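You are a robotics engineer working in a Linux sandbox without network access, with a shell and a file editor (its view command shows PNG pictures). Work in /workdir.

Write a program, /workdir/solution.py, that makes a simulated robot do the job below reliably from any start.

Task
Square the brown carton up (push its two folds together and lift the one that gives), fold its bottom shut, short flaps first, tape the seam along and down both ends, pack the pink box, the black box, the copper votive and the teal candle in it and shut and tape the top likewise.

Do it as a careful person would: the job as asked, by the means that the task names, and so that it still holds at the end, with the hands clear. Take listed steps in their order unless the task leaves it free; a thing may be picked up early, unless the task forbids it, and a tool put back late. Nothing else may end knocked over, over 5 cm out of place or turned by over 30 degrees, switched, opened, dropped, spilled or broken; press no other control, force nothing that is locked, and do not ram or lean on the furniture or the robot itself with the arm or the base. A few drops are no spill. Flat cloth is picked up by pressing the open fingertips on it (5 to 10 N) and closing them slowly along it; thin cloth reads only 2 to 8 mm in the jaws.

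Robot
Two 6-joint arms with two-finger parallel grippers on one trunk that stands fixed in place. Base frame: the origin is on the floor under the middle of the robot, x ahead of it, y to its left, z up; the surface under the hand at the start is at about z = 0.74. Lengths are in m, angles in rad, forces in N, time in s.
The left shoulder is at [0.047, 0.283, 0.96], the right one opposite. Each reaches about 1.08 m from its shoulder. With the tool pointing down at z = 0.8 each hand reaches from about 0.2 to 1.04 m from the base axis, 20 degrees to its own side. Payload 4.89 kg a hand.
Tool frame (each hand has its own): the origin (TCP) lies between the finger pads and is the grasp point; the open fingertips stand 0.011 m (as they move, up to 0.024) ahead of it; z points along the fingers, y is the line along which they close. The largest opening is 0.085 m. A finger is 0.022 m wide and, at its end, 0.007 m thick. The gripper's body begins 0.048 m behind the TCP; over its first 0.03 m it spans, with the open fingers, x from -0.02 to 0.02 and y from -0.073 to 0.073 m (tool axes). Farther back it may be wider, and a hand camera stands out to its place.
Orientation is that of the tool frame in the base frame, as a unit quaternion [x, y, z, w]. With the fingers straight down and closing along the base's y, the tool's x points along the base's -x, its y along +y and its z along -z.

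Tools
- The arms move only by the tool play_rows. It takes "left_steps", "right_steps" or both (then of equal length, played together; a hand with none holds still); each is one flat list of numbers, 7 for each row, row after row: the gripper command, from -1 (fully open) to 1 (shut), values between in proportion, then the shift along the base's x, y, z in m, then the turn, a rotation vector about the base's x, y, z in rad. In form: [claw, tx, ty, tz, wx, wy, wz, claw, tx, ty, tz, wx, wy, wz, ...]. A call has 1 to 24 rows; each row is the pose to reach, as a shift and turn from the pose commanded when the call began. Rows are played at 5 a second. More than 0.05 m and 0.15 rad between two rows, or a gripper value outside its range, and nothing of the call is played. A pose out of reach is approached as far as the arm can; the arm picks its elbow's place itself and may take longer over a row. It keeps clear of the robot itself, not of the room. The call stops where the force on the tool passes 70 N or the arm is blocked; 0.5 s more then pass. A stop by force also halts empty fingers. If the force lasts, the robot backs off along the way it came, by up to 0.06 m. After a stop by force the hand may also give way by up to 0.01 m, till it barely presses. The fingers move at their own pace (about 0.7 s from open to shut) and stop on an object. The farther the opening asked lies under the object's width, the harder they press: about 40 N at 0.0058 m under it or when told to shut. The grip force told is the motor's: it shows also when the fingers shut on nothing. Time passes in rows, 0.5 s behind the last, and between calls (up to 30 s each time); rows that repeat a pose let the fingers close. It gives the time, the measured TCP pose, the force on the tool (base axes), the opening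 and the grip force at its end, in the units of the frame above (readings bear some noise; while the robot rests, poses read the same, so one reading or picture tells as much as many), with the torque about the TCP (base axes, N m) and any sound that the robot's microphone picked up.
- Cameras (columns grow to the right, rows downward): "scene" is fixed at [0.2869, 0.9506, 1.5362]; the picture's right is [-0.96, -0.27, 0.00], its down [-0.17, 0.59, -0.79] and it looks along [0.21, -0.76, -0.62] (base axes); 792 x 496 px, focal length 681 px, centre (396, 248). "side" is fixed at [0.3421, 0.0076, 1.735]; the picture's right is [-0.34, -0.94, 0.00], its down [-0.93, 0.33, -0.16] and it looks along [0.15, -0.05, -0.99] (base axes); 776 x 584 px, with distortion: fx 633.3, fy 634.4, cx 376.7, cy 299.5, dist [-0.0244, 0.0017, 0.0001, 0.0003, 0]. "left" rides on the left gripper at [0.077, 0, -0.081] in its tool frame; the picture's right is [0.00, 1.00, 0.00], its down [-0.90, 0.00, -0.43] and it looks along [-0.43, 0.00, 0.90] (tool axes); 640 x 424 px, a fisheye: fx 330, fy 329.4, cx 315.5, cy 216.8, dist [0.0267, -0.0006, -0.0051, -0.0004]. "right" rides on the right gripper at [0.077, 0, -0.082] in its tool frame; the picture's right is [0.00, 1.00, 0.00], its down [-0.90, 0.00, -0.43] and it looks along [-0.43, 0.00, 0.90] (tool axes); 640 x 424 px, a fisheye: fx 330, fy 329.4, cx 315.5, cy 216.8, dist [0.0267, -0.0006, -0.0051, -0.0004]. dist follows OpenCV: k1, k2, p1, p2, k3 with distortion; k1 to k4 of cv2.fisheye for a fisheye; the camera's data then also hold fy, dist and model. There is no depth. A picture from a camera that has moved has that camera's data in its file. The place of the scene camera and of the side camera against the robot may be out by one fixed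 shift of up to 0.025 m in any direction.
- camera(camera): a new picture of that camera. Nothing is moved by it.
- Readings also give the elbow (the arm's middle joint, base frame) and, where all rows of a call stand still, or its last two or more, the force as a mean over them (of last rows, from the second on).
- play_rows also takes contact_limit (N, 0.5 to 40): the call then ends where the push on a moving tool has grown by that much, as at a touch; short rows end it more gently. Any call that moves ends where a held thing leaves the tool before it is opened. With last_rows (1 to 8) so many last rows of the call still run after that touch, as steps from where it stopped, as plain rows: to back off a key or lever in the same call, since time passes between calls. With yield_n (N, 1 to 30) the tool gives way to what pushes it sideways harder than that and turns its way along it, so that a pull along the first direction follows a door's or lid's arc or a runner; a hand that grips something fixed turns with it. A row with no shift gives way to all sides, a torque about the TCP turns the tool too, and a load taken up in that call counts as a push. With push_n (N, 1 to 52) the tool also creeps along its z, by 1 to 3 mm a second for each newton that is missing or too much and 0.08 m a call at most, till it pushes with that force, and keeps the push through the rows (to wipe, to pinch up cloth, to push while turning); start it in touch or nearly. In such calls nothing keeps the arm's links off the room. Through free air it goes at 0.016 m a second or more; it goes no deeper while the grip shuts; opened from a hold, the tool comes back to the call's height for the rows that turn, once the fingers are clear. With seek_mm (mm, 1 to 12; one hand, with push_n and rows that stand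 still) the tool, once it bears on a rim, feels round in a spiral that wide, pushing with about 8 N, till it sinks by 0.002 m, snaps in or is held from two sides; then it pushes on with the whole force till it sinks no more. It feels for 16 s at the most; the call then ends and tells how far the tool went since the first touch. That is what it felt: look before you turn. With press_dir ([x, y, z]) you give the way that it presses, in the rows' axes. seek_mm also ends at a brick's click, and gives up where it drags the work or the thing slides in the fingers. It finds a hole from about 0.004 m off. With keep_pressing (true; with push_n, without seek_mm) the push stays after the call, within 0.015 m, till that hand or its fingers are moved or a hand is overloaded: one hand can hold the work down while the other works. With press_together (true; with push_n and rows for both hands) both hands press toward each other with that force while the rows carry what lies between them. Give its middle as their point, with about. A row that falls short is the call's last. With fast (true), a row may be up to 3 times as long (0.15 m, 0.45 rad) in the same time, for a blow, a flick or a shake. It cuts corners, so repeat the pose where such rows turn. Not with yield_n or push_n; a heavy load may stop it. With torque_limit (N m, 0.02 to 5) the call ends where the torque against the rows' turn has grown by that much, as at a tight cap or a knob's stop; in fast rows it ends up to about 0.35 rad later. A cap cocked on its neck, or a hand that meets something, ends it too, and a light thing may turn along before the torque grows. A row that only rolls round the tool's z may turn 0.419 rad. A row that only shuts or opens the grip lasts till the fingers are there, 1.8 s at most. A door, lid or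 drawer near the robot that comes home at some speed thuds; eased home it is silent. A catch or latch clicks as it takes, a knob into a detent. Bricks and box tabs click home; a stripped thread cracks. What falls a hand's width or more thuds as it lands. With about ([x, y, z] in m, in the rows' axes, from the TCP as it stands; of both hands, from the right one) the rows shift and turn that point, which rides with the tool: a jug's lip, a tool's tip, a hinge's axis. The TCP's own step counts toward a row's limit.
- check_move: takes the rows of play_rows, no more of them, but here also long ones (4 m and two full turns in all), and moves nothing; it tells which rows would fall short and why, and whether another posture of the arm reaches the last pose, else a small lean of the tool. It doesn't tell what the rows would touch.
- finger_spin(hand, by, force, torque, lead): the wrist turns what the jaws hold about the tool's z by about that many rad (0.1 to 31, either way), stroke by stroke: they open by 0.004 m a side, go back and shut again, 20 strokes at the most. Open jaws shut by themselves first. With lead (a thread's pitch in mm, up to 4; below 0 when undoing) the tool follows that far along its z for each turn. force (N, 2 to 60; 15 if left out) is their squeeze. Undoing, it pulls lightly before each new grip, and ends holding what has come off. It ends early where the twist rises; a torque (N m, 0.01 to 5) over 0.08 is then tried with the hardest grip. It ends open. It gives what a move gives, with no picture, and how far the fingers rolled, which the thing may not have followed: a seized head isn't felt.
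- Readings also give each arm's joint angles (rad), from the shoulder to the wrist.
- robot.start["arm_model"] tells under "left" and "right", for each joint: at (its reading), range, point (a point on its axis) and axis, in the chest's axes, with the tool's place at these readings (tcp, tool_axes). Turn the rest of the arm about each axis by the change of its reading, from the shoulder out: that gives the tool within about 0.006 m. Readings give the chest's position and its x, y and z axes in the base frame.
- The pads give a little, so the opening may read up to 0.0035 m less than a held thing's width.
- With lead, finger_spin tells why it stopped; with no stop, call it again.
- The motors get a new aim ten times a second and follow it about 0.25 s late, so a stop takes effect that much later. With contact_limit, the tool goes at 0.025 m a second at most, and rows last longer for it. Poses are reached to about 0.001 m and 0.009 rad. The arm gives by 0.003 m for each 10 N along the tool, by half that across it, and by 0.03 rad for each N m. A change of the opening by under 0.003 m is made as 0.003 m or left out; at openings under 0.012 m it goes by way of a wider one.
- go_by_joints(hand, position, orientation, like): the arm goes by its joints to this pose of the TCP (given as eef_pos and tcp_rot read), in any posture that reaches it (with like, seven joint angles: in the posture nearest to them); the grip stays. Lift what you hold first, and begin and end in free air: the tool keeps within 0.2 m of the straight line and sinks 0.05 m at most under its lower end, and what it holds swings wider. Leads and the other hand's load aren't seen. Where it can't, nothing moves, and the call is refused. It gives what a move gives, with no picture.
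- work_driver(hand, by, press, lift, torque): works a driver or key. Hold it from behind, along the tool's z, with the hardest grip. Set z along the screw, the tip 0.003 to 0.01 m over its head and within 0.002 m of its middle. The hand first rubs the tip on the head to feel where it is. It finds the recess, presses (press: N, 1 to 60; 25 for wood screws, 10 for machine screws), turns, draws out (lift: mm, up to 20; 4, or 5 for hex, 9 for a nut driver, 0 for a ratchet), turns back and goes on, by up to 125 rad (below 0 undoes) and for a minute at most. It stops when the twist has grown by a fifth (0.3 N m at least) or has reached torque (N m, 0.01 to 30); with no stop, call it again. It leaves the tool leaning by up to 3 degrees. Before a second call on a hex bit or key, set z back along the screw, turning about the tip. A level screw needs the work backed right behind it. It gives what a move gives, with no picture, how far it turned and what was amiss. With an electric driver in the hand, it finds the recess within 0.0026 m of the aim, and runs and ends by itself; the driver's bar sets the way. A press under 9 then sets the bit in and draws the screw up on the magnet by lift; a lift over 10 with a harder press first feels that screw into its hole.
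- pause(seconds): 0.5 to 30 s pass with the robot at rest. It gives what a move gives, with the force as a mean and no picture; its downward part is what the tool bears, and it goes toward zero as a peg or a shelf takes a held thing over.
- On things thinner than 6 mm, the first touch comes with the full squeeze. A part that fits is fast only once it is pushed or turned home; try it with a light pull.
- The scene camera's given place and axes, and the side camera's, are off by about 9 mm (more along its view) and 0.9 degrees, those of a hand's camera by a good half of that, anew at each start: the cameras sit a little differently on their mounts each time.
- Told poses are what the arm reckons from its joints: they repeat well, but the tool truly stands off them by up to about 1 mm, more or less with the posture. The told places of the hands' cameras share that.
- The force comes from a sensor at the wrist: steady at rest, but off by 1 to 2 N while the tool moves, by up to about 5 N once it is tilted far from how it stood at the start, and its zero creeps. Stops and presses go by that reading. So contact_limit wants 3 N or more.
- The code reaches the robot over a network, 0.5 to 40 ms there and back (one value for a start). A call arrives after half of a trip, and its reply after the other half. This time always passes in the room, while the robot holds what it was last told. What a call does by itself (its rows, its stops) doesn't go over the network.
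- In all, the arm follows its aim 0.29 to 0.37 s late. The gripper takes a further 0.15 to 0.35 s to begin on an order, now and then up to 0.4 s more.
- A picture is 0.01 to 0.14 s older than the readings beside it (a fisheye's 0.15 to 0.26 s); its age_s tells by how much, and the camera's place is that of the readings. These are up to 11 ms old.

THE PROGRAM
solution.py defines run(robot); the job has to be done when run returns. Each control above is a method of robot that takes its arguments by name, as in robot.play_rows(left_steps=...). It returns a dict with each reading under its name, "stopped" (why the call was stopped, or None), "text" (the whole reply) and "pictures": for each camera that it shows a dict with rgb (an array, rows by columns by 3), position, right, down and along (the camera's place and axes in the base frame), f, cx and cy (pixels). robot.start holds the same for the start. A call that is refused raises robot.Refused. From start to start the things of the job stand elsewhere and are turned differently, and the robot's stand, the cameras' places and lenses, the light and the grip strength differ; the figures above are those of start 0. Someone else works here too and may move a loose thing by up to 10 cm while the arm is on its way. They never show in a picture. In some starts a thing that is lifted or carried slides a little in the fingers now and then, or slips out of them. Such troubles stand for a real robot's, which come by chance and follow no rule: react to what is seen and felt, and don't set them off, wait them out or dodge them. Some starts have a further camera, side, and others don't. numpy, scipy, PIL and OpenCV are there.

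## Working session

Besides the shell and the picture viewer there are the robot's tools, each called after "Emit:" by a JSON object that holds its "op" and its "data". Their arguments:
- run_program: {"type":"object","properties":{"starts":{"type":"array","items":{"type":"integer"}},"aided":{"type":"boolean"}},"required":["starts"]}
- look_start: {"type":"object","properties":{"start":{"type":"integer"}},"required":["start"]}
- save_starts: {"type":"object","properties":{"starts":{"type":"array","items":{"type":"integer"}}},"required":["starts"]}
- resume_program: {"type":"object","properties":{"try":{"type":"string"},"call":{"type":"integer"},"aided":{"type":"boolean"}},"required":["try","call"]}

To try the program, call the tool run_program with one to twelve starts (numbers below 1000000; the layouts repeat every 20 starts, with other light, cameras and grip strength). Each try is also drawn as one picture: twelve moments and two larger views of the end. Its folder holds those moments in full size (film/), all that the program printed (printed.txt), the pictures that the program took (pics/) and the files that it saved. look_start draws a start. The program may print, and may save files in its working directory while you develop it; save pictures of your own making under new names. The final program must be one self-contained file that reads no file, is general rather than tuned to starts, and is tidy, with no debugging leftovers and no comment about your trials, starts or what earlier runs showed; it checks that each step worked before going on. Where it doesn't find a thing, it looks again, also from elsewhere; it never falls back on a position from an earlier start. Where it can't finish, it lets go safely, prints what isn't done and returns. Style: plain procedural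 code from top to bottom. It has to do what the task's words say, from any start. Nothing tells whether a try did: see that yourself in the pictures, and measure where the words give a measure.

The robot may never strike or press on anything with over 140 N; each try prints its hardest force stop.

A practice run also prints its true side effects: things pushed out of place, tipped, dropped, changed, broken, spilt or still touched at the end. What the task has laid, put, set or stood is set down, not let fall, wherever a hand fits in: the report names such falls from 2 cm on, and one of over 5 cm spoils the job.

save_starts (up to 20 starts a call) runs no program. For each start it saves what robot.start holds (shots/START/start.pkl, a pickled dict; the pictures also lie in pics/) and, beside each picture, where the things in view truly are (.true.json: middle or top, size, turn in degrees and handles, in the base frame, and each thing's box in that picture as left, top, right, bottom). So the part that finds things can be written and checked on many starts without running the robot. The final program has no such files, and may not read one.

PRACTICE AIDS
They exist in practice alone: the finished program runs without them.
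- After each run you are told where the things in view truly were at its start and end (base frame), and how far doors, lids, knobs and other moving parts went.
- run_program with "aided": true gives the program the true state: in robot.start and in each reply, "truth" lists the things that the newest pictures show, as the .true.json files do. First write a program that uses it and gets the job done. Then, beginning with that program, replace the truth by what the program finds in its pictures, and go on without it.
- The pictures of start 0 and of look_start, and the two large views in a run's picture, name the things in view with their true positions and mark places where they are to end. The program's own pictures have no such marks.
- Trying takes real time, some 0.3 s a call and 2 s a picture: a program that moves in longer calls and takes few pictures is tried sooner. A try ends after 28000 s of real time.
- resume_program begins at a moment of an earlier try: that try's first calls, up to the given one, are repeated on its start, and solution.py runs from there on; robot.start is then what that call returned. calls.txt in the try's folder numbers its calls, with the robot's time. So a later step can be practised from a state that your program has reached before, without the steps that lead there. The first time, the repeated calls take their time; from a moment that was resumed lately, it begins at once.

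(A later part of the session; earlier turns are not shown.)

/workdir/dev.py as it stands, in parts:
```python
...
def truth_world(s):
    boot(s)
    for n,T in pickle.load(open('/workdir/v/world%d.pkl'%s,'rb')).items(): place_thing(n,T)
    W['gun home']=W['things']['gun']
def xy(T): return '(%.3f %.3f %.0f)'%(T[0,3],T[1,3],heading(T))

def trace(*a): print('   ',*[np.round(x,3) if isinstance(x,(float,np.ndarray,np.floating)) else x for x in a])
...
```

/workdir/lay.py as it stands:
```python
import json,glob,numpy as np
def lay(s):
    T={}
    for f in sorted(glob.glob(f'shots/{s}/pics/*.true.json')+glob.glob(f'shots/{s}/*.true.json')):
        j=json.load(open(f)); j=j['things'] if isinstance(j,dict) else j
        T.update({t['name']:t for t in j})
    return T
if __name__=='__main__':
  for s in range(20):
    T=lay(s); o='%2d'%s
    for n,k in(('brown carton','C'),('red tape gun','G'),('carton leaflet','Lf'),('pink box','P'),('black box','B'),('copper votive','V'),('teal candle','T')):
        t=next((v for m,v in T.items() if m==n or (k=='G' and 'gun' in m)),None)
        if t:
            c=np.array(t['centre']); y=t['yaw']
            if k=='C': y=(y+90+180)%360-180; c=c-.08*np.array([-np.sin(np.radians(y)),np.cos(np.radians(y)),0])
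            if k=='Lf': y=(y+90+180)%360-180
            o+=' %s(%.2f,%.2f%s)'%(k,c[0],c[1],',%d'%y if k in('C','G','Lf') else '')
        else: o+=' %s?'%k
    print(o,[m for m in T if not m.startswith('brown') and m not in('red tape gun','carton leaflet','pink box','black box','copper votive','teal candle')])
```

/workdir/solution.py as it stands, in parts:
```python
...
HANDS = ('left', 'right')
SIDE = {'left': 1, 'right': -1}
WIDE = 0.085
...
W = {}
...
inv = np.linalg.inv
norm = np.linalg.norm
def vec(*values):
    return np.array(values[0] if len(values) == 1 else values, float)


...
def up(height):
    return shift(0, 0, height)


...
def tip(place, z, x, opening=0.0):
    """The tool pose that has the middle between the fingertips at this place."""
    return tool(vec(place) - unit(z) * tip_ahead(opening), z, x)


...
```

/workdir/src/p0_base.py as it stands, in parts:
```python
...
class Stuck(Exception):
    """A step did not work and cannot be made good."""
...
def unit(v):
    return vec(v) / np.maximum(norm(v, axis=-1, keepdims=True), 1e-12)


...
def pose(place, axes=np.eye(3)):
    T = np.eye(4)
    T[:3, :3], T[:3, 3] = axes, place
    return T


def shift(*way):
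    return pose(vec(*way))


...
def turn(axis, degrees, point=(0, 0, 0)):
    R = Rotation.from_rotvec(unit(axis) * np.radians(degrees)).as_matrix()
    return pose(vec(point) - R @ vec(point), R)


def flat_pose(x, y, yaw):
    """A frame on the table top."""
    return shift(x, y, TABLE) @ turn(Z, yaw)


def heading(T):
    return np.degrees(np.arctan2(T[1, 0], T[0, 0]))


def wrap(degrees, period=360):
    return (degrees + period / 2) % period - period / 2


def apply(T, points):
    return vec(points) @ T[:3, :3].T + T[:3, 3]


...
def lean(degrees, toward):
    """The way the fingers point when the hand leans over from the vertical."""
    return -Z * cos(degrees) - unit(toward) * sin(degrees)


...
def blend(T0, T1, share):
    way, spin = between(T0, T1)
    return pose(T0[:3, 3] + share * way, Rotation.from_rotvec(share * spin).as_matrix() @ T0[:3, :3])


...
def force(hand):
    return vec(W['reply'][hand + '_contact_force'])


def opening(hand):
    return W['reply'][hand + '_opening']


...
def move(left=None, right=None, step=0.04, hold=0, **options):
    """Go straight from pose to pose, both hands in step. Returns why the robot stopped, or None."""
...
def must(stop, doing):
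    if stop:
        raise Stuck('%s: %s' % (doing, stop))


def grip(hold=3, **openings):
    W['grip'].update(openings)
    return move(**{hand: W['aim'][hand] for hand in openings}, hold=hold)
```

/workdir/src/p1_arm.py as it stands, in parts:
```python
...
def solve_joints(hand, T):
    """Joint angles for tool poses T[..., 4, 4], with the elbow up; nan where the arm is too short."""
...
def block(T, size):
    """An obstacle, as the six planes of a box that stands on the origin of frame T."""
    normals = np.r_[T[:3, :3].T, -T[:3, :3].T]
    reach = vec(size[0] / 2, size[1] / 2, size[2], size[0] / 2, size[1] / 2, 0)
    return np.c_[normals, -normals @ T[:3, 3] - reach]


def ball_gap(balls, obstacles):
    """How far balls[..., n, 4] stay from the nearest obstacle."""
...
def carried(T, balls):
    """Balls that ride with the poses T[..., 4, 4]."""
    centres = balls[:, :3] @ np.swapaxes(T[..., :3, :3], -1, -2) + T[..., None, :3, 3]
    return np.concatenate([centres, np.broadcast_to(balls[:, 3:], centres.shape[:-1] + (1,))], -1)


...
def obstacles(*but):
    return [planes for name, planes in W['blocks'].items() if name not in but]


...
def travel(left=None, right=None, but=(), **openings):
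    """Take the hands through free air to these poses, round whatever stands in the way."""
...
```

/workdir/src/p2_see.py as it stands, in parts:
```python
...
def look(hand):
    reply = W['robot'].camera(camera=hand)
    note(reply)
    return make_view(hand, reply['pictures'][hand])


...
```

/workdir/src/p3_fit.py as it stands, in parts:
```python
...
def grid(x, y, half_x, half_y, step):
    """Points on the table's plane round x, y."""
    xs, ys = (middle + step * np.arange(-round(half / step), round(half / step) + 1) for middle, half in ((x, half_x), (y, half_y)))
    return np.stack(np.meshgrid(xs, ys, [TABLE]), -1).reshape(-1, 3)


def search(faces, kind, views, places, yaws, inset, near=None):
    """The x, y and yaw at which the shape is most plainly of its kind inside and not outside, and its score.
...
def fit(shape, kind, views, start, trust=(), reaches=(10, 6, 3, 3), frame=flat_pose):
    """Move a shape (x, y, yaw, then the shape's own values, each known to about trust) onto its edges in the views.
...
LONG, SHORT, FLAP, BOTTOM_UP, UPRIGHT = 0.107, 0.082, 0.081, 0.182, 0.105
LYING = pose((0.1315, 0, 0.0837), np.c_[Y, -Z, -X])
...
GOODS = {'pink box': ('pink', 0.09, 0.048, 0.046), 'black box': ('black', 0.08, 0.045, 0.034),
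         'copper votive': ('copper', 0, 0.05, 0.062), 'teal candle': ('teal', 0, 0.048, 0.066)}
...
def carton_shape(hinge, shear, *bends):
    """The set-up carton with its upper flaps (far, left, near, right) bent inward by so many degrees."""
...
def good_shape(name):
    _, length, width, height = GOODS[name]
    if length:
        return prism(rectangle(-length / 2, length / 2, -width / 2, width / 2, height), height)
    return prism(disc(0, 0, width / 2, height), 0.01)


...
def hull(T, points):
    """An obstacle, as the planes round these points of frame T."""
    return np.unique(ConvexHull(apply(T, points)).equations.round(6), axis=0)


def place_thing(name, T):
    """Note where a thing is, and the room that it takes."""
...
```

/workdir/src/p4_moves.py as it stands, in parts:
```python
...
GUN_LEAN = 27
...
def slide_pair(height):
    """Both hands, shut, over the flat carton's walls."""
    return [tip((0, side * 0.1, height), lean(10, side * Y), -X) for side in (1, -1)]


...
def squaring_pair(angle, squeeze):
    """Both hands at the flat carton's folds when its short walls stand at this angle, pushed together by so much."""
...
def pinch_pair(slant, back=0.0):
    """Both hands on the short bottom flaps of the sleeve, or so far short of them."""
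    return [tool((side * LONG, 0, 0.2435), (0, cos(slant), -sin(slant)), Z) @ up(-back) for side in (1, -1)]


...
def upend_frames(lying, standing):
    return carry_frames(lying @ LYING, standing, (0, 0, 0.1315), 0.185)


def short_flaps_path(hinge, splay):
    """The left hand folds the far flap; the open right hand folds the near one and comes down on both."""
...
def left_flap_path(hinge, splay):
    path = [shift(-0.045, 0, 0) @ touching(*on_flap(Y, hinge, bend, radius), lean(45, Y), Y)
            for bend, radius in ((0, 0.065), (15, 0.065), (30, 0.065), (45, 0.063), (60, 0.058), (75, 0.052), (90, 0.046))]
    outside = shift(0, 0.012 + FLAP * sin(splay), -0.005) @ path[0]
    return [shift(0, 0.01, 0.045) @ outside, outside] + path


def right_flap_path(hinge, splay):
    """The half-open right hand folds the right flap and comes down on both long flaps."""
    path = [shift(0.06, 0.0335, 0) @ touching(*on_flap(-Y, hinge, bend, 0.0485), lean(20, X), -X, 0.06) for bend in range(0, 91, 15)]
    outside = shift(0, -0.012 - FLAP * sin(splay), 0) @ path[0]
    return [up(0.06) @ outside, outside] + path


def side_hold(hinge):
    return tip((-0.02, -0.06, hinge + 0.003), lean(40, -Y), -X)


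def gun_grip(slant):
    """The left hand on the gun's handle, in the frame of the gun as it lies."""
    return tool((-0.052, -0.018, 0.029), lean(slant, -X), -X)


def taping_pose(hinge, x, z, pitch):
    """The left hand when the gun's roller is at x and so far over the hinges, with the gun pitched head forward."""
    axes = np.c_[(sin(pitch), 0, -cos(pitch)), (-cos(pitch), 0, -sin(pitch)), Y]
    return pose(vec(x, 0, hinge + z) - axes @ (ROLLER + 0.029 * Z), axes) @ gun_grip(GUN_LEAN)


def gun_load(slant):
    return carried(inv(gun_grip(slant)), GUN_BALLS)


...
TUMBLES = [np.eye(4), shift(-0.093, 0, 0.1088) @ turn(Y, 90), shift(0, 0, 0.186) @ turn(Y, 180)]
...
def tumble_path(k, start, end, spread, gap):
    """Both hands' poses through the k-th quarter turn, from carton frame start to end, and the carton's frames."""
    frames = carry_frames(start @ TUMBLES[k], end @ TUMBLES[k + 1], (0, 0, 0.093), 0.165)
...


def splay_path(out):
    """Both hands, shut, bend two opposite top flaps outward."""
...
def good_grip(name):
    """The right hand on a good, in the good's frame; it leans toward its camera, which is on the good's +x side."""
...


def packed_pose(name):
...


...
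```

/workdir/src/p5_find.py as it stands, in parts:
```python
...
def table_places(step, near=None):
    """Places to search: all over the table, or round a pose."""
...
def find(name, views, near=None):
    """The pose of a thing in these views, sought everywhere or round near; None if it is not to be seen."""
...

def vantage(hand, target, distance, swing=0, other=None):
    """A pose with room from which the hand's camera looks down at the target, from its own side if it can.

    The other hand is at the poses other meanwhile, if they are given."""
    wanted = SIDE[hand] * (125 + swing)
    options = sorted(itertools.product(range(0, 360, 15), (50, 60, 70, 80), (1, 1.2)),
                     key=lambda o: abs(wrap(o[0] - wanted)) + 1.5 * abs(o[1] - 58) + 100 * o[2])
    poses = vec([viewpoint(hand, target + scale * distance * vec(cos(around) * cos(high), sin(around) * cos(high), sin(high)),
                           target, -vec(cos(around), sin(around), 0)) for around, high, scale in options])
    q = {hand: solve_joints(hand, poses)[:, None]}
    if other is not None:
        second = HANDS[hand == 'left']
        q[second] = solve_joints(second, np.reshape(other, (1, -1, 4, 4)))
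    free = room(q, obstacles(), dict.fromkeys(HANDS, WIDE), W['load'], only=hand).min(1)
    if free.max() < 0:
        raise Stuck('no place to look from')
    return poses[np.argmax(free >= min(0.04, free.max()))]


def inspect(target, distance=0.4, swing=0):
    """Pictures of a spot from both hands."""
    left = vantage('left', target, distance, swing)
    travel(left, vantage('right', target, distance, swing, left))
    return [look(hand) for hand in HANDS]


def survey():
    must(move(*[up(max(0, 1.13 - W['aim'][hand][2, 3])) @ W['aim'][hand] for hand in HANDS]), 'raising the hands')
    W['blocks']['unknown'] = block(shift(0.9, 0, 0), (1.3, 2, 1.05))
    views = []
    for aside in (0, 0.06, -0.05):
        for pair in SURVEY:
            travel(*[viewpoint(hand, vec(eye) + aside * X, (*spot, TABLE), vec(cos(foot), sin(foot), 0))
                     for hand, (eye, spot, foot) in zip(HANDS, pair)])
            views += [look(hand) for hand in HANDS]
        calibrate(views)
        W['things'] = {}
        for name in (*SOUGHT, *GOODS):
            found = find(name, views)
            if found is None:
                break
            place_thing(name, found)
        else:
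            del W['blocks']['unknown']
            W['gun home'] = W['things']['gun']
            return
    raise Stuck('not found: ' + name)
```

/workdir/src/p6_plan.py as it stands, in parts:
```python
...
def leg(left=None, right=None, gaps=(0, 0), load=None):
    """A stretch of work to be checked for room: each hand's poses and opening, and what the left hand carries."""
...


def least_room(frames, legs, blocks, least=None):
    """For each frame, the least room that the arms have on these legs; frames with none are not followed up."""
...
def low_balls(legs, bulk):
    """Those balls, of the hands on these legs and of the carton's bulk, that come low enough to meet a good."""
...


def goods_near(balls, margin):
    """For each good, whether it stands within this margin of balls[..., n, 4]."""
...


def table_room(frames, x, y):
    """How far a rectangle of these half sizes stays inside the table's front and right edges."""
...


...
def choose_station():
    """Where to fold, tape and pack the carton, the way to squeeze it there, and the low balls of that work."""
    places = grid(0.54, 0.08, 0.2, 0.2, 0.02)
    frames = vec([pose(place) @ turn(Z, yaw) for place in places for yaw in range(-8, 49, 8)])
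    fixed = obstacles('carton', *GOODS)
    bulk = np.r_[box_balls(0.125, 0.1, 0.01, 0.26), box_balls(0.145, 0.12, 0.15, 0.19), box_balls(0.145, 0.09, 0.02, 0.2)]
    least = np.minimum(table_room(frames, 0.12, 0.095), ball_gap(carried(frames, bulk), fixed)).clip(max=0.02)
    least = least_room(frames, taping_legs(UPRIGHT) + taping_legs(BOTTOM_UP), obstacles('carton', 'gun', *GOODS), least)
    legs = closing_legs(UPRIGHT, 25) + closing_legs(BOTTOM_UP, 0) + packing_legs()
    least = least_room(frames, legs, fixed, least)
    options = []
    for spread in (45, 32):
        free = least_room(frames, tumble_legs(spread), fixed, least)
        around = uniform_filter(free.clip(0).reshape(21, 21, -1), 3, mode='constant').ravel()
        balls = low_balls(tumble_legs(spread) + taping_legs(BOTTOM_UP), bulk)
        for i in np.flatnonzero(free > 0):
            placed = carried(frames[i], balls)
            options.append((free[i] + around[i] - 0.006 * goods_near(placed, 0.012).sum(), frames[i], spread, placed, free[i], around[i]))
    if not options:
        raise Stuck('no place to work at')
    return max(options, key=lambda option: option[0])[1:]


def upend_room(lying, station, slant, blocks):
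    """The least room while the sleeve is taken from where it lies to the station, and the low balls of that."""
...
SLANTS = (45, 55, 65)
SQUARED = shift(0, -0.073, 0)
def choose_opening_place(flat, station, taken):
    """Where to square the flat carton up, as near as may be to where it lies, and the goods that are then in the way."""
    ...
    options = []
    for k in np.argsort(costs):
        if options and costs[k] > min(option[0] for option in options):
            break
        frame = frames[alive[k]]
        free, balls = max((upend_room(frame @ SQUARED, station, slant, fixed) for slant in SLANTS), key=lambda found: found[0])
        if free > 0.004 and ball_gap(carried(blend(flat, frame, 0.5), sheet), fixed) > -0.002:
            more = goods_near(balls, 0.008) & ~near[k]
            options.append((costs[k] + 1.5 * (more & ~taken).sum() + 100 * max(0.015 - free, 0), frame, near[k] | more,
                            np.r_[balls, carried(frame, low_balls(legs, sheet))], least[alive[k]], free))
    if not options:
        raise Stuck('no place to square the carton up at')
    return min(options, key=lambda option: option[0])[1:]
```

```bash
cd /workdir; python3 - <<'EOF'
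s=open('src/p4_moves.py').read()
s=s.replace("return tip((-0.02, -0.06, hinge + 0.003), lean(40, -Y), -X)","return tip((-0.02, -0.062, hinge), lean(42, (-0.35, -1, 0)), vec(-1, 0.35, 0))")
open('src/p4_moves.py','w').write(s)
s=open('src/p6_plan.py').read()
s=s.replace("table_room(frames, 0.12, 0.095)","table_room(frames, 0.115, 0.09)")
s=s.replace("frames[i], spread, placed, free[i], around[i]))","frames[i], spread, placed))")
s=s.replace("""frame, near[k] | more,
                            np.r_[balls, carried(frame, low_balls(legs, sheet))], least[alive[k]], free))""","""frame, near[k] | more,
                            np.r_[balls, carried(frame, low_balls(legs, sheet)), carried(blend(flat, frame, 0.5), sheet)]))""")
s+='''def choose_grasp(name):
    """The good's frame, turned the way that it is best gripped, and the fingers' room there."""
    _, length, width, _ = GOODS[name]
    frames = vec([W['things'][name] @ turn(Z, spin) for spin in range(0, 360, 180 if length else 15)])
    legs = [leg(right=[up(height) @ good_grip(name) for height in (0, 0.03, 0.08, 0.2)], gaps=(0, width + 0.016))]
    free = least_room(frames, legs, obstacles(name))
    twist = np.abs(solve_joints('right', frames @ good_grip(name))[:, 5])
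    best = np.argmax(np.minimum(free, 0.015) - 0.001 * np.nan_to_num(twist, nan=9))
    return frames[best], free[best]


def choose_parking(name, frame):
    """A spot for a good that is out of the way of all the work."""
    places = table_places(0.02)
    local = apply(inv(W['things']['table']), places)
    apart = (norm(places[:, None, :2] - W['work'][:, :2], axis=-1) - W['work'][:, 3]).min(1) - 0.06
    others = ball_gap(np.c_[places + 0.01 * Z, np.full(len(places), 0.055)][:, None], obstacles(name))
    least = np.min([apart, others, local[:, :2].min(1) - 0.035, 0.56 - local[:, 0]], 0).clip(max=0.03)
    frames = vec([pose(place) @ turn(Z, heading(frame) + spin) for place in places for spin in (0, -45, 45, -90, 90)])
    legs = [leg(right=[up(height) @ good_grip(name) for height in (0, 0.2)], gaps=(0, GOODS[name][2] + 0.016))]
    carton = block(W['station'], (0.3, 0.25, 0.19))
    least = least_room(frames, legs, obstacles(name) + [carton], np.repeat(least, 5))
    if least.max() <= 0:
        raise Stuck('no place to put the %s aside' % name)
    return frames[np.argmax(np.where(least > 0, least - 0.04 * norm(frames[:, :3, 3] - frame[:3, 3], axis=1), -1))]


'''
open('src/p6_plan.py','w').write(s)
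s=open('src/p5_find.py').read()
s=s.replace('''def vantage(''','''# state: the carton's own frame in its frame on the table, its upper hinges' height, its upper flaps' bend and how sure that is
STATES = {'lying': (LYING, BOTTOM_UP, 0, 3), 'sleeve': (np.eye(4), BOTTOM_UP, 0, 8), 'bottom shut': (np.eye(4), BOTTOM_UP, 90, 0.5),
          'on end': (TUMBLES[1], BOTTOM_UP, 90, 0.5), 'open': (np.eye(4), UPRIGHT, 0, 8), 'splayed': (np.eye(4), UPRIGHT, -22, 8),
          'top shut': (np.eye(4), UPRIGHT, 90, 0.5)}


def carton_faces(state, shear, *bends):
    return [apply(STATES[state][0], face) for face in carton_shape(STATES[state][1], shear, *bends)]


def find_carton(state, views):
    """The share of the carton's outline that is seen if it is in this state, and its x, y, yaw, shear and bends."""
    near = W['things']['carton']
    usual, trust = [0] + [STATES[state][2]] * 4, [5] + [STATES[state][3]] * 4
    guess, score = search(carton_faces(state, *usual), 'card', views, grid(*near[:2, 3], 0.144, 0.144, 0.012),
                          heading(near) + np.arange(-48, 49, 6), 0.01, near)
    values, share = fit(lambda *own: carton_faces(state, *own), 'card', views, (*guess, *usual), trust, (14, 10, 6, 3, 3))
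    trace(state, values, score, share)
    return share, values


def place_carton(state, T, *own):
    own = own or [0] + [STATES[state][2]] * 4
    W['things']['carton'], W['shear'], W['bends'] = T, own[0], vec(own[1:])
    W['blocks']['carton'] = hull(T, np.concatenate(carton_faces(state, *own)))


def vantage(''')
s=s.replace('''def survey():''','''def see_carton(*states):
    """Look at the carton, from elsewhere if need be; note where it is and return which of these states it is in."""
    for distance, swing in ((0.42, 0), (0.5, 35), (0.55, -30)):
        views = inspect(apply(W['things']['carton'], 0.1 * Z), distance, swing)
        share, values, state = max(((*find_carton(state, views), state) for state in states), key=lambda found: found[0])
        if share > 0.5:
            place_carton(state, flat_pose(*values[:3]), *values[3:])
            return state
    return None


def seek(name, hands=HANDS):
    """Look for a thing that is not where it was: round that place, then from farther off and everywhere."""
    last = W['things'][name]
    for distance, swing, near in ((0.36, 0, last), (0.45, 40, None), (0.55, -30, None)):
        found = find(name, inspect(last[:3, 3], distance, swing, hands), near)
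        if found is not None:
            place_thing(name, found)
            return True
    return False


def still_there(name, hands):
    """Take a last look from where the hands hover; if the thing has been moved, find it again."""
    last = W['things'][name]
    found = find(name, [look(hand) for hand in hands], last)
    if found is None:
        if not seek(name, hands):
            raise Stuck('the %s is not to be found' % name)
        return False
    place_thing(name, found)
    return norm(found[:3, 3] - last[:3, 3]) < 0.015 and abs(wrap(heading(found) - heading(last), 180)) < 10


def survey():''')
s=s.replace('''def inspect(target, distance=0.4, swing=0):
    """Pictures of a spot from both hands."""
    left = vantage('left', target, distance, swing)
    travel(left, vantage('right', target, distance, swing, left))
    return [look(hand) for hand in HANDS]
''','''def inspect(target, distance, swing, hands=HANDS):
    """Pictures of a spot from these hands."""
    poses = {hand: W['aim'][hand] for hand in HANDS if hand not in hands}
    for hand in hands:
        poses[hand] = vantage(hand, target, distance, swing, poses.get(HANDS[hand == 'left']))
    travel(**{hand: poses[hand] for hand in hands})
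    return [look(hand) for hand in hands]
''')
open('src/p5_find.py','w').write(s)
EOF
cat > src/p7_job.py <<'EOF'
# ---------------------------------------------------------------- feeling the way

NOTHING = np.zeros((0, 4))


def both(frame, path):
    """The left and the right hand's poses along a path of pairs in this frame."""
    return [[frame @ pair[i] for pair in path] for i in (0, 1)]


def nudged(hand, way):
    return shift(way) @ W['aim'][hand]


def bear(hand, way, wanted, tare, most=0.008):
    """Move a hand along way till it presses with about the wanted force. Returns how far that was."""
    gone = 0
    for _ in range(6):
        missing = wanted + (force(hand) - tare) @ way
        step = np.clip(np.clip(missing / 2500, -0.003, 0.002), -most - gone, most - gone)
        if abs(missing) < 1.5 or abs(step) < 0.0003:
            break
        must(move(**{hand: nudged(hand, step * way)}, hold=2), 'pressing')
        gone += step
    return gone


def withdraw(*hands, height=0.1):
    """Draw hands back along their fingers and up."""
    back = {hand: W['aim'][hand] @ up(-0.04) for hand in hands}
    must(move(**{hand: [T, up(height - 0.04) @ T] for hand, T in back.items()}, step=0.03), 'withdrawing')


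# ---------------------------------------------------------------- the goods

def holds_good():
    return W['reply']['right_finger_force'] > 3


def pick_up(name):
    """Lift a good with the right hand. Returns the frame that it was gripped in."""
    width = GOODS[name][2]
    for _ in range(6):
        frame, free = choose_grasp(name)
        trace('grasp', name, frame, free)
        travel(right=up(0.09) @ frame @ good_grip(name), right_gap=width + 0.016)
        if not still_there(name, ['right']):
            continue
        frame = W['things'][name] @ turn(Z, min((0, 180) if GOODS[name][1] else range(0, 360, 15),
                                                key=lambda spin: abs(wrap(heading(W['things'][name]) + spin - heading(frame)))))
        hand = frame @ good_grip(name)
        move(right=up(0.055) @ hand, hold=1)
        if not move(right=hand, contact_limit=7):
            grip(right=width - 0.003)
            if holds_good():
                W['load']['right'] = carried(inv(good_grip(name)), np.c_[np.concatenate(good_shape(name)[:1]) * (1, 1, 0.2), np.full(len(good_shape(name)[0]), 0.012)])
                if not move(right=up(0.12) @ hand, step=0.02, hold=1) and holds_good():
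                    return frame
                del W['load']['right']
        grip(right=width + 0.016)
        must(move(right=up(0.12) @ hand), 'leaving the ' + name)
    raise Stuck('the %s could not be picked up' % name)


def put_down(name, target, height):
    """Take the held good to that height over the target and set it down. Returns whether it got there."""
    hand = target @ good_grip(name)
    try:
        travel(right=up(height) @ hand, but=[name])
    except Stuck:
        if holds_good():
            raise
    if holds_good():
        stop = move(right=up(-0.006) @ hand, contact_limit=5)
        trace('set down', stop, W['at']['right'][2, 3] - hand[2, 3])
    there = holds_good()
    del W['load']['right']
    grip(right=GOODS[name][2] + 0.008)
    if there:
        back = W['aim']['right'] @ up(-0.04)
        must(move(right=[back, up(height - 0.04) @ back], step=0.025, hold=2), 'leaving the ' + name)
    return there


def set_aside(name):
    for _ in range(4):
        frame = pick_up(name)
        spot = choose_parking(name, frame)
        trace('parking', name, spot)
        if put_down(name, spot, 0.1):
            place_thing(name, spot)
            return
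        if not seek(name):
            break
    raise Stuck('the %s could not be put aside' % name)


# ---------------------------------------------------------------- squaring the carton up

def make_room():
    """Choose where to work, and move the goods that are in the way there. Returns where to square the carton up."""
    W['station'], W['spread'], work = choose_station()
    taken = goods_near(work, 0.012)
    place, near, more = choose_opening_place(W['things']['flat'], W['station'], taken)
    W['work'] = np.r_[work, more]
    trace('station', W['station'], W['spread'], 'place', place, taken, near)
    waiting = [name for name, in_way in zip(GOODS, taken | near) if in_way]
    if waiting:
        travel(left=vantage('left', W['things']['flat'][:3, 3] + 0.2 * Y, 0.42, -15))
    while waiting:
        name = max(waiting, key=lambda name: choose_grasp(name)[1])
        set_aside(name)
        waiting.remove(name)
    return place


def slide_flat(place):
    """Press on the flat carton with both hands and slide it there."""
    travel(*[W['things']['flat'] @ T for T in slide_pair(0.07)], left_gap=0, right_gap=0)
    if not still_there('flat', HANDS):
        return False
    flat = W['things']['flat']
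    must(move(*both(flat, [slide_pair(0.03)]), hold=2), 'coming down on the carton')
    tares = {hand: force(hand) for hand in HANDS}
    must(move(*both(flat, [slide_pair(0.009)]), step=0.008, hold=2), 'pressing on the carton')
    for hand in HANDS:
        bear(hand, -Z, 7, tares[hand], 0.005)
    pressing = [inv(flat) @ W['aim'][hand] for hand in HANDS]
    must(move(*[[blend(flat, place, share) @ T for share in np.linspace(0.2, 1, 5)] for T in pressing], step=0.008, hold=1), 'sliding the carton')
    place_thing('flat', place)
    must(move(*both(place, [slide_pair(0.07)]), step=0.02), 'leaving the carton')
    return True


def bend_walls(flat, most):
    """From the flat carton's folds, raise the upper fold and bend the walls over to the angle most."""
    def arc(angles, squeezes):
        return both(flat, [squaring_pair(*at) for at in zip(angles, squeezes)])

    must(move(*arc([2], [-0.005]), step=0.02, hold=2), 'going to the folds')
    tare = force('left')
    must(move(*arc([2], [0.0088]), step=0.003, hold=1), 'pushing the folds together')
    must(move(*arc([5, 8, 11, 14], [0.0088] * 4), step=0.015, hold=2), 'lifting the fold')
    if (force('left') - tare) @ flat[:3, 1] < 10:
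        return False
    angles = np.arange(18, 101, 4.1)
    must(move(*arc(angles, np.interp(angles, (14, 30, 45), (0.0088, 0.0007, 0))), step=0.015, hold=1), 'raising the fold')
    away = nudged('left', 0.04 * flat[:3, 1])
    must(move(left=[away, shift(0.08 * flat[:3, 1] + 0.15 * Z) @ away]), 'leaving the fold')
    angles = np.r_[np.linspace(104, most, 12), most, most, np.linspace(most, 70, 12)]
    must(move(right=arc(angles, 0 * angles)[1], step=0.025), 'bending the walls over')
    return True


def square_up():
    place = make_room()
    for _ in range(7):
        flat = W['things']['flat']
        if norm(flat[:3, 3] - place[:3, 3]) > 0.008 or abs(heading(flat) - heading(place)) > 2.5:
            if not slide_flat(place):
                place = make_room()
                continue
        travel(*[W['things']['flat'] @ up(0.06) @ T for T in squaring_pair(2, -0.005)], left_gap=0.05, right_gap=0.05)
        if not still_there('flat', HANDS):
            place = make_room()
            continue
        flat = W['things']['flat']
        if norm(flat[:3, 3] - place[:3, 3]) > 0.008 or abs(heading(flat) - heading(place)) > 2.5:
            continue
        bent = bend_walls(flat, 153)
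        if bent:
            place_carton('lying', flat @ SQUARED)
        must(move(**{hand: nudged(hand, 0.01 * SIDE[hand] * flat[:3, 1] + 0.07 * Z) for hand in HANDS}), 'leaving the folds')
        if bent and see_carton('lying'):
            return
        if not seek('flat'):
            break
    raise Stuck('the carton did not square up')


# ---------------------------------------------------------------- turning the carton

def carry_carton(path):
    """Both hands take the carton along a path of pairs. Returns whether they kept it."""
    W['load'] = dict.fromkeys(HANDS, NOTHING)
    stop = move(*zip(*path[:-1]), step=0.022) or move(*path[-1], step=0.012, hold=2)
    W['load'] = {}
    return not stop


def stand_on_end():
    for _ in range(4):
        lying = W['things']['carton']
        slant = max(SLANTS, key=lambda slant: min(upend_room(lying, W['station'], slant, obstacles('carton'))[0], 0.02))
        frames = upend_frames(lying, up(0.001) @ W['station'])
        travel(*[frames[0] @ T for T in pinch_pair(slant, 0.08)], left_gap=0.03, right_gap=0.03)
        if not move(*[frames[0] @ T for T in pinch_pair(slant)], contact_limit=8):
            grip(left=0, right=0)
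            if min(map(opening, HANDS)) > 0.0008 and carry_carton([[frame @ T for T in pinch_pair(slant)] for frame in frames[1:]]):
                place_carton('sleeve', W['station'])
        grip(left=0.03, right=0.03)
        must(move(*[W['aim'][hand] @ up(-0.07) for hand in HANDS], step=0.025), 'leaving the flaps')
        state = see_carton('sleeve', 'lying')
        if state == 'sleeve':
            return
        if state is None:
            break
    raise Stuck('the carton could not be stood on end')


def turn_over():
    states = ('bottom shut', 'on end', 'open')
    k = 0
    for _ in range(6):
        start = W['things']['carton']
        hover, near, tight = (tumble_path(k, start, up(0.001) @ W['station'], W['spread'], gap)[0] for gap in (0.03, 0.012, -0.002))
        travel(*[up(0.06) @ T for T in hover[0]], left_gap=0.06, right_gap=0.06)
        must(move(*near[0], step=0.02, hold=2), 'going to the walls')
        tares = {hand: force(hand) for hand in HANDS}
        must(move(*tight[0], step=0.005, hold=2), 'squeezing the walls')
        squeeze = np.mean([(force(hand) - tares[hand]) @ start[:3, 1] * SIDE[hand] for hand in HANDS])
        trace('squeeze', squeeze)
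        if carry_carton(tight[1:]):
            place_carton(states[k + 1], W['station'])
        across = unit(W['aim']['left'][:3, 3] - W['aim']['right'][:3, 3])
        must(move(*[[nudged(hand, SIDE[hand] * out * across + height * Z) for out, height in ((0.01, 0), (0.03, 0), (0.05, 0.08))] for hand in HANDS],
                  step=0.02), 'leaving the walls')
        state = see_carton(*states[k:k + 2])
        if state is None:
            break
        k = states.index(state)
        if k == 2:
            return
    raise Stuck('the carton could not be turned over')


# ---------------------------------------------------------------- shutting and taping

def fold_flaps(hinge):
    """Fold the short flaps, then the long ones; the right hand ends holding all of them down."""
    frame = W['things']['carton']
    splay = max(0, -W['bends'].min())
    short, left, right = short_flaps_path(hinge, splay), left_flap_path(hinge, splay), right_flap_path(hinge, splay)
    travel(*[frame @ T for T in short[0]], left_gap=0, right_gap=WIDE)
    must(move(*both(frame, short[1:2]), step=0.025), 'going to the short flaps')
    must(move(*both(frame, short[2:] + [[short[-1][0], up(-0.002) @ short[-1][1]]]), step=0.01, hold=2), 'folding the short flaps')
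    must(move(left=nudged('left', 0.04 * frame[:3, 0] + 0.07 * Z)), 'leaving the far flap')
    travel(left=frame @ left[0])
    must(move(left=frame @ left[1], step=0.025), 'going to the left flap')
    must(move(left=[frame @ T for T in left[2:] + [up(-0.006) @ left[-1]]], step=0.01, hold=2), 'folding the left flap')
    must(move(right=nudged('right', 0.11 * Z), step=0.03), 'leaving the short flaps')
    travel(right=frame @ right[0], right_gap=0.06)
    must(move(right=frame @ right[1], step=0.025), 'going to the right flap')
    must(move(right=[frame @ T for T in right[2:] + [up(-0.006) @ right[-1]]], step=0.01, hold=2), 'folding the right flap')
    must(move(left=nudged('left', 0.05 * frame[:3, 1] + 0.08 * Z), step=0.03, hold=2), 'leaving the left flap')
    place_carton('bottom shut' if hinge == BOTTOM_UP else 'top shut', frame)


def gun_slant(gun):
    """The steepest slant of the hand, up to the one that the gun hangs at, with which it reaches the handle."""
    def free(slant):
        poses = [gun_grip(slant), gun_grip(slant) @ up(-0.06), up(0.05) @ gun_grip(slant) @ up(-0.06), up(0.15) @ gun_grip(slant)]
        return least_room(gun[None], [leg(poses, gaps=(0.06, 0))], obstacles('gun'))[0]

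    return max((30, 25, 20, 15, 10, 5, 0, -5), key=lambda slant: min(free(slant), 0.015))


def holds_gun():
    return 0.015 < opening('left') < 0.03


def fetch_gun():
    for _ in range(6):
        slant = gun_slant(W['things']['gun'])
        trace('gun slant', slant)
        travel(left=up(0.05) @ W['things']['gun'] @ gun_grip(slant) @ up(-0.06), left_gap=0.06)
        if not still_there('gun', ['left']):
            continue
        hand = W['things']['gun'] @ gun_grip(slant)
        move(left=hand @ up(-0.045), hold=1)
        if not move(left=hand, contact_limit=7):
            grip(left=0)
            if holds_gun():
                W['load']['left'] = np.r_[gun_load(GUN_LEAN), gun_load(38)]
                if not move(left=up(0.15) @ hand, step=0.02, hold=1) and holds_gun():
                    W['gun home'] = W['things']['gun']
                    del W['blocks']['gun']
                    return
                del W['load']['left']
        grip(left=0.06)
        withdraw('left')
    raise Stuck('the tape gun could not be picked up')


def return_gun():
    home = W['gun home']
    hand = home @ gun_grip(gun_slant(home))
    travel(left=up(0.15) @ hand)
    must(move(left=up(0.02) @ hand, step=0.015, hold=2), 'lowering the tape gun')
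    move(left=up(-0.002) @ hand, contact_limit=8)
    del W['load']['left']
    grip(left=0.06)
    withdraw('left')
    place_thing('gun', home)


def lay_tape(hinge):
    """Roll the tape up the near end, along the seam and down the far end, and cut it."""
    frame = W['things']['carton']
    ahead = frame[:3, 0]

    def roll(*points, step=0.008):
        must(move(left=[frame @ taping_pose(hinge, *point) for point in points], step=step, hold=2), 'taping')

    travel(left=frame @ taping_pose(hinge, -0.16, -0.03, 15))
    roll((-0.13, -0.047, 15), step=0.015)
    tare = force('left')
    roll((-0.118, -0.047, 15), step=0.005)
    near = -0.118 + bear('left', ahead, 4.5, tare, 0.014)
    roll((near, 0.002, 15), (near - 0.002, 0.012, 12), (near + 0.003, 0.018, 8), (near + 0.014, 0.018, 4), (near + 0.018, 0.014, 0), step=0.005)
    top = 0.014 - bear('left', -Z, 8, tare)
    roll((-0.07, top, -3), (-0.04, top, -5))
    top -= bear('left', -Z, 8, tare, 0.003)
    lifted = nudged('right', 0.04 * Z)
    must(move(right=[lifted, shift(-0.11 * frame[:3, 1]) @ lifted]), 'leaving the seam')
    W['grip']['right'] = 0
    must(move(right=up(0.03) @ frame @ side_hold(hinge), hold=2), 'going to the side')
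    must(move(right=frame @ side_hold(hinge), step=0.008, hold=2), 'holding the carton')
    for x, pitch in ((-0.04, -5), (0.02, -5), (0.06, -20), (0.09, -50)):
        roll((x, top, pitch))
        top -= bear('left', -Z, 7, tare, 0.003)
    far = near + 0.229
    roll((far - 0.01, top, -50), (far + 0.001, top, -50), (far + 0.006, top - 0.008, -50), (far + 0.003, top - 0.016, -50), (far + 0.001, top - 0.023, -50), step=0.005)
    far += 0.001 - bear('left', -ahead, 4.5, tare, 0.006)
    roll((far, top - 0.062, -50))
    trace('near, top, far', near, top, far)
    W['heard'] = []
    for pitch in (-42, -37, -32, -27):
        roll((far + 0.0005 * max(pitch + 40, 0), top - 0.062, pitch))
        if 'snap' in ' '.join(W['heard']):
            break
    roll((far + 0.03, top - 0.045, pitch), (far + 0.06, top + 0.03, pitch), step=0.015)
    withdraw('right')


def shut_and_tape(hinge):
    fold_flaps(hinge)
    fetch_gun()
    lay_tape(hinge)
    return_gun()


# ---------------------------------------------------------------- packing

def splay_flaps():
    frame = W['things']['carton']
    for out in (X, Y):
        path = splay_path(out)
        travel(*[frame @ T for T in path[0]], left_gap=0, right_gap=0)
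        must(move(*both(frame, path[1:2]), step=0.02), 'going between the flaps')
        must(move(*both(frame, path[2:]), step=0.01, hold=2), 'bending the flaps out')
        must(move(*both(frame, path[4:1:-2] + path[:1]), step=0.02), 'leaving the flaps')
    place_carton('splayed', frame)
    if not see_carton('splayed'):
        raise Stuck('the open carton is not to be found')


def pack(name):
    for _ in range(4):
        pick_up(name)
        if put_down(name, W['things']['carton'] @ packed_pose(name), 0.21):
            del W['blocks'][name]
            look('right')
            return
        if not seek(name):
            break
    raise Stuck('the %s could not be packed' % name)


def pack_goods():
    frame = W['things']['carton']
    others = [up(height) @ frame @ packed_pose(name) @ good_grip(name) for name in GOODS for height in (0, 0.21)]
    travel(left=vantage('left', apply(frame, 0.1 * Z), 0.45, -15, others))
    for name in GOODS:
        pack(name)
    if not see_carton('splayed'):
        raise Stuck('the packed carton is not to be found')


EOF
cat > src/p9_run.py <<'EOF'
STEPS = [('survey', survey), ('square', square_up), ('upend', stand_on_end),
         ('fold', lambda: fold_flaps(BOTTOM_UP)), ('gun', fetch_gun), ('tape', lambda: lay_tape(BOTTOM_UP)), ('return', lambda: (return_gun(), see_carton('bottom shut'))),
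         ('flip', turn_over), ('splay', splay_flaps), ('pack', pack_goods),
         ('fold', lambda: fold_flaps(UPRIGHT)), ('gun', fetch_gun), ('tape', lambda: lay_tape(UPRIGHT)), ('return', lambda: (return_gun(), see_carton('top shut')))]
EOF
cat > t2.py <<'EOF'
exec(open('dev.py').read())
for s in map(int,sys.argv[1:]):
    truth_world(s); t=time.time(); o=str(s)
    try:
        o+=' free '+str(np.round([choose_grasp(n)[1]*1000 for n in GOODS]))+' gun %d'%gun_slant(W['things']['gun'])
        S,sp,b=choose_station(); tk=goods_near(b,.012); o+=' st %s'%(xy(S)); W['station']=S
        P,near,b2=choose_opening_place(W['things']['flat'],S,tk); o+=' | slide %s'%(xy(inv(W['things']['flat'])@P)); W['work']=np.r_[b,b2]
        for n,m in zip(GOODS,tk|near):
            if m: F=choose_parking(n,choose_grasp(n)[0]); o+=' %s%s'%(n[:4],xy(F)); place_thing(n,F)
        place_carton('splayed',S); o+=' then'
        for n in GOODS: o+=' %.0f'%(choose_grasp(n)[1]*1000); del W['blocks'][n]
    except Stuck as e: o+=' '+str(e)
    print(o,'%.1fs'%(time.time()-t))
EOF
./par t2.py
```

```text
0 free [21. 25. 24. 22.] gun 30 st (0.520 0.060 16) | slide (0.000 0.000 0) copp(0.780 -0.220 -165) then 21 25 40 40 2.6s
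1 free [38. 36. 24. 40.] gun 30 st (0.540 0.100 16) | slide (0.000 0.000 0) then 17 36 17 40 2.5s
2 free [ 7. -2. 33. 19.] gun 20 st (0.520 0.120 24) | slide (0.000 0.000 -0) blac(0.580 -0.180 -164) then 7 36 40 19 3.5s
3 free [-7. 36. 27. 40.] gun 30 st (0.560 0.000 16) | slide (-0.000 0.000 -0) no place to put the black box aside 1.9s
4 free [24. 33. 32. 22.] gun 15 st (0.440 0.040 16) | slide (0.000 0.000 -16) then 24 33 32 40 2.5s
5 free [31.  6. 19. 40.] gun 25 st (0.520 0.100 24) | slide (0.020 -0.020 0) blac(0.740 -0.160 179) then 16 29 28 40 3.1s
6 free [40.  9. 24. 25.] gun 15 st (0.480 0.080 24) | slide (-0.014 0.042 -0) then 28 9 25 40 2.1s
7 free [40. -4. 27. 15.] gun 30 st (0.500 0.060 16) | slide (0.000 0.000 0) teal(0.820 -0.160 150) then 40 36 17 15 3.1s
8 free [11. 36. 34. 22.] gun 15 st (0.500 0.100 24) | slide (-0.000 0.000 0) then 11 36 34 40 2.4s
9 free [28. 19. 40. 40.] gun 30 st (0.580 0.080 16) | slide (-0.100 -0.007 8) then 28 36 17 12 2.2s
10 free [ 8. 36. 17. 33.] gun 15 st (0.420 0.020 8) | slide (-0.000 0.000 24) pink(0.660 -0.120 104) copp(0.780 -0.060 150) no place to put the teal candle aside 3.4s
11 free [32. 26. 22. 40.] gun 20 st (0.500 0.120 24) | slide (0.036 -0.027 8) pink(0.540 -0.120 -83) then 23 10 22 40 3.4s
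12 free [ 7. 21. 25. 18.] gun 30 st (0.500 0.160 0) | slide (0.016 0.037 0) then -5 36 40 40 2.8s
13 free [11. 19. 25. 40.] gun 25 st (0.440 0.080 -8) | slide (0.042 -0.014 8) then 10 36 40 17 3.3s
14 free [20.  8. 40. 30.] gun 30 st (0.560 0.060 16) | slide (0.000 -0.000 -0) blac(0.440 -0.220 -119) then 40 36 40 20 2.8s
15 free [40. 13. 29. 40.] gun 30 st (0.480 0.080 24) | slide (0.040 -0.019 8) then 33 13 40 40 2.9s
16 free [ 7. 36. 27. 32.] gun 10 st (0.400 0.020 16) | slide (0.000 0.000 0) pink(0.720 -0.140 136) then 31 36 28 40 2.0s
17 free [13. 19. 38. 40.] gun 30 st (0.520 0.080 16) | slide (0.000 0.000 -0) then 13 36 28 40 2.8s
18 free [31. 35. 30. 28.] gun 30 st (0.480 0.040 16) | slide (0.000 -0.000 -0) then 26 36 30 40 2.2s
19 free [40.  8. 24. 23.] gun 10 st (0.420 0.040 16) | slide (-0.058 -0.015 16) blac(0.640 -0.200 -179) teal(0.440 -0.220 -165) then 40 34 5 40 3.0s
```

```bash
cd /workdir; ./mk 13
```

```text
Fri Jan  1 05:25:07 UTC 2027
```

Emit:
{"op": "run_program", "data": {"starts": [0,17], "aided": true}}

```text
start 0: the program ran to its end; ended at 31 s after 14 calls; force stops 0; side effects: none; picture: runs/024_start0/film.png
truly, at the start (base frame, m): brown carton middle [0.545, 0.16, 0.742], turned -90.0 degrees; pink box middle [0.465, -0.274, 0.763], turned 117.0 degrees; brown carton inside top [0.5, 0.16, 0.823], turned -90.0 degrees; black box middle [0.645, -0.255, 0.757], turned 0.0 degrees; copper votive middle [0.512, -0.15, 0.771], turned 135.0 degrees; teal candle middle [0.559, -0.283, 0.773], turned 24.0 degrees; brown carton left top flap middle [0.632, 0.185, 0.748], turned to 0.0 degrees (shut 90.0, open 0.0); brown carton front top flap middle [0.636, 0.16, 0.742], turned to 0.0 degrees (shut 90.0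, open 0.0); brown carton left wall middle [0.545, 0.185, 0.748], turned to 2.0 degrees (shut 90.0, open 0.0); red tape gun middle [0.549, 0.374, 0.769], turned 10.0 degrees; carton leaflet middle [0.884, 0.08, 0.873], turned -90.0 degrees; brown carton left bottom flap middle [0.458, 0.185, 0.748], turned to 0.0 degrees (shut 90.0, open 0.0); brown carton back top flap middle [0.636, 0.0, 0.751], turned to 0.0 degrees (shut 90.0, open 0.0); brown carton front bottom flap middle [0.454, 0.16, 0.742], turned to 0.0 degrees (shut 90.0, open 0.0); brown carton back wall middle [0.545, 0.0, 0.751], turned to 178.0 degrees (shut 90.0, open 0.0); brown carton right top flap middle [0.632, -0.025, 0.745], turned to -0.0 degrees (shut 90.0, open 0.0)
truly, at the end (base frame, m): brown carton middle [0.545, 0.16, 0.742], turned -90.0 degrees; pink box middle [0.465, -0.274, 0.763], turned 117.0 degrees; brown carton inside top [0.5, 0.16, 0.823], turned -90.0 degrees; black box middle [0.645, -0.255, 0.757], turned 0.0 degrees; copper votive middle [0.512, -0.15, 0.771], turned 135.0 degrees; teal candle middle [0.559, -0.283, 0.773], turned 24.0 degrees; brown carton left top flap middle [0.632, 0.185, 0.748], turned to 0.0 degrees (shut 90.0, open 0.0); brown carton left wall middle [0.545, 0.185, 0.748], turned to 2.0 degrees (shut 90.0, open 0.0); red tape gun middle [0.549, 0.374, 0.769], turned 10.0 degrees; brown carton front top flap middle [0.636, 0.16, 0.742], turned to 0.0 degrees (shut 90.0, open 0.0); brown carton back wall middle [0.545, 0.0, 0.751], turned to 178.0 degrees (shut 90.0, open 0.0); brown carton back top flap middle [0.636, 0.0, 0.751], turned to 0.0 degrees (shut 90.0, open 0.0); brown carton left bottom flap middle [0.458, 0.185, 0.748], turned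 to 0.0 degrees (shut 90.0, open 0.0); brown carton back bottom flap middle [0.454, 0.0, 0.751], turned to 0.0 degrees (shut 90.0, open 0.0); brown carton front bottom flap middle [0.454, 0.16, 0.742], turned to 0.0 degrees (shut 90.0, open 0.0); video lamp switch middle [0.8, -0.502, 1.033], slid to 0.008 (shut 0.0, open 0.008)
truly, parts that move: brown carton left top flap turns from 90 (shut) to 0 (open) degrees: 0 at the start, 0 to 0 on the way, 0 at the end; brown carton front top flap turns from 90 (shut) to 0 (open) degrees: 0 at the start, 0 to 0 on the way, 0 at the end; brown carton left wall turns from 90 (shut) to 0 (open) degrees: 2 at the start, 2 to 2 on the way, 2 at the end; brown carton left bottom flap turns from 90 (shut) to 0 (open) degrees: 0 at the start, 0 to 0 on the way, 0 at the end; brown carton back top flap turns from 90 (shut) to 0 (open) degrees: 0 at the start, 0 to 0 on the way, 0 at the end; brown carton front bottom flap turns from 90 (shut) to 0 (open) degrees: 0 at the start, 0 to 0 on the way, 0 at the end; brown carton back wall turns from 90 (shut) to 0 (open) degrees: 178 at the start, 178 to 178 on the way, 178 at the end; brown carton right top flap turns from 90 (shut) to 0 (open) degrees: -0 at the start, -0 to -0 on the way, -0 at the end
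FAILED 1 square UFuncTypeError(<ufunc 'multiply'>, 'same_kind', dtype('float64'), dtype('bool'), 2) t=16

start 17: the program ran to its end; ended at 30 s after 14 calls; force stops 0; side effects: none; picture: runs/024_start17/film.png
truly, at the start (base frame, m): brown carton middle [0.572, 0.183, 0.742], turned -89.0 degrees; pink box middle [0.569, -0.149, 0.763], turned -9.0 degrees; brown carton inside top [0.527, 0.182, 0.823], turned -89.0 degrees; black box middle [0.55, -0.246, 0.757], turned -49.0 degrees; copper votive middle [0.395, -0.101, 0.771], turned 59.0 degrees; teal candle middle [0.367, -0.264, 0.773], turned 177.0 degrees; red tape gun middle [0.547, 0.402, 0.769], turned 5.0 degrees; video lamp switch middle [0.75, -0.502, 1.033], slid to 0.008 (shut 0.0, open 0.008); brown carton left top flap middle [0.659, 0.21, 0.748], turned to 0.0 degrees (shut 90.0, open 0.0); brown carton left wall middle [0.571, 0.209, 0.748], turned to 2.0 degrees (shut 90.0, open 0.0); brown carton right top flap middle [0.663, 0.0, 0.745], turned to -0.0 degrees (shut 90.0, open 0.0); brown carton right wall middle [0.576, -0.002, 0.745], turned to 2.0 degrees (shut 90.0, open 0.0); carton leaflet middle [0.851, -0.006, 0.873], turned -92.0 degrees; brown carton front top flap middle [0.663, 0.185, 0.742], turned to 0.0 degrees (shut 90.0, open 0.0); brown carton back top flap middle [0.667, 0.026, 0.751], turned to 0.0 degrees (shut 90.0, open 0.0); brown carton back wall middle [0.575, 0.024, 0.751], turned to 178.0 degrees (shut 90.0, open 0.0)
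truly, at the end (base frame, m): brown carton middle [0.572, 0.183, 0.742], turned -89.0 degrees; pink box middle [0.569, -0.149, 0.763], turned -9.0 degrees; brown carton inside top [0.527, 0.182, 0.823], turned -89.0 degrees; black box middle [0.55, -0.246, 0.757], turned -49.0 degrees; copper votive middle [0.395, -0.101, 0.771], turned 59.0 degrees; teal candle middle [0.367, -0.264, 0.773], turned 177.0 degrees; brown carton left wall middle [0.571, 0.209, 0.748], turned to 2.0 degrees (shut 90.0, open 0.0); brown carton left top flap middle [0.659, 0.21, 0.748], turned to 0.0 degrees (shut 90.0, open 0.0); brown carton front top flap middle [0.663, 0.185, 0.742], turned to 0.0 degrees (shut 90.0, open 0.0); brown carton left bottom flap middle [0.484, 0.207, 0.748], turned to 0.0 degrees (shut 90.0, open 0.0); red tape gun middle [0.547, 0.402, 0.769], turned 5.0 degrees; brown carton front bottom flap middle [0.48, 0.181, 0.742], turned to 0.0 degrees (shut 90.0, open 0.0); brown carton back wall middle [0.575, 0.024, 0.751], turned to 178.0 degrees (shut 90.0, open 0.0); brown carton back bottom flap middle [0.484, 0.022, 0.751], turned to 0.0 degrees (shut 90.0, open 0.0); brown carton back top flap middle [0.667, 0.026, 0.751], turned to 0.0 degrees (shut 90.0, open 0.0); video lamp switch middle [0.75, -0.502, 1.033], slid to 0.008 (shut 0.0, open 0.008)
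truly, parts that move: video lamp switch slides from 0 (shut) to 8 (open) mm: 8 at the start, 8 to 8 on the way, 8 at the end; brown carton left top flap turns from 90 (shut) to 0 (open) degrees: 0 at the start, 0 to 0 on the way, 0 at the end; brown carton left wall turns from 90 (shut) to 0 (open) degrees: 2 at the start, 2 to 2 on the way, 2 at the end; brown carton right top flap turns from 90 (shut) to 0 (open) degrees: -0 at the start, -0 to -0 on the way, -0 at the end; brown carton right wall turns from 90 (shut) to 0 (open) degrees: 2 at the start, 2 to 2 on the way, 2 at the end; brown carton front top flap turns from 90 (shut) to 0 (open) degrees: 0 at the start, 0 to 0 on the way, 0 at the end; brown carton back top flap turns from 90 (shut) to 0 (open) degrees: 0 at the start, 0 to 0 on the way, 0 at the end; brown carton back wall turns from 90 (shut) to 0 (open) degrees: 178 at the start, 178 to 178 on the way, 178 at the end
FAILED 1 square UFuncTypeError(<ufunc 'multiply'>, 'same_kind', dtype('float64'), dtype('bool'), 2) t=16
```

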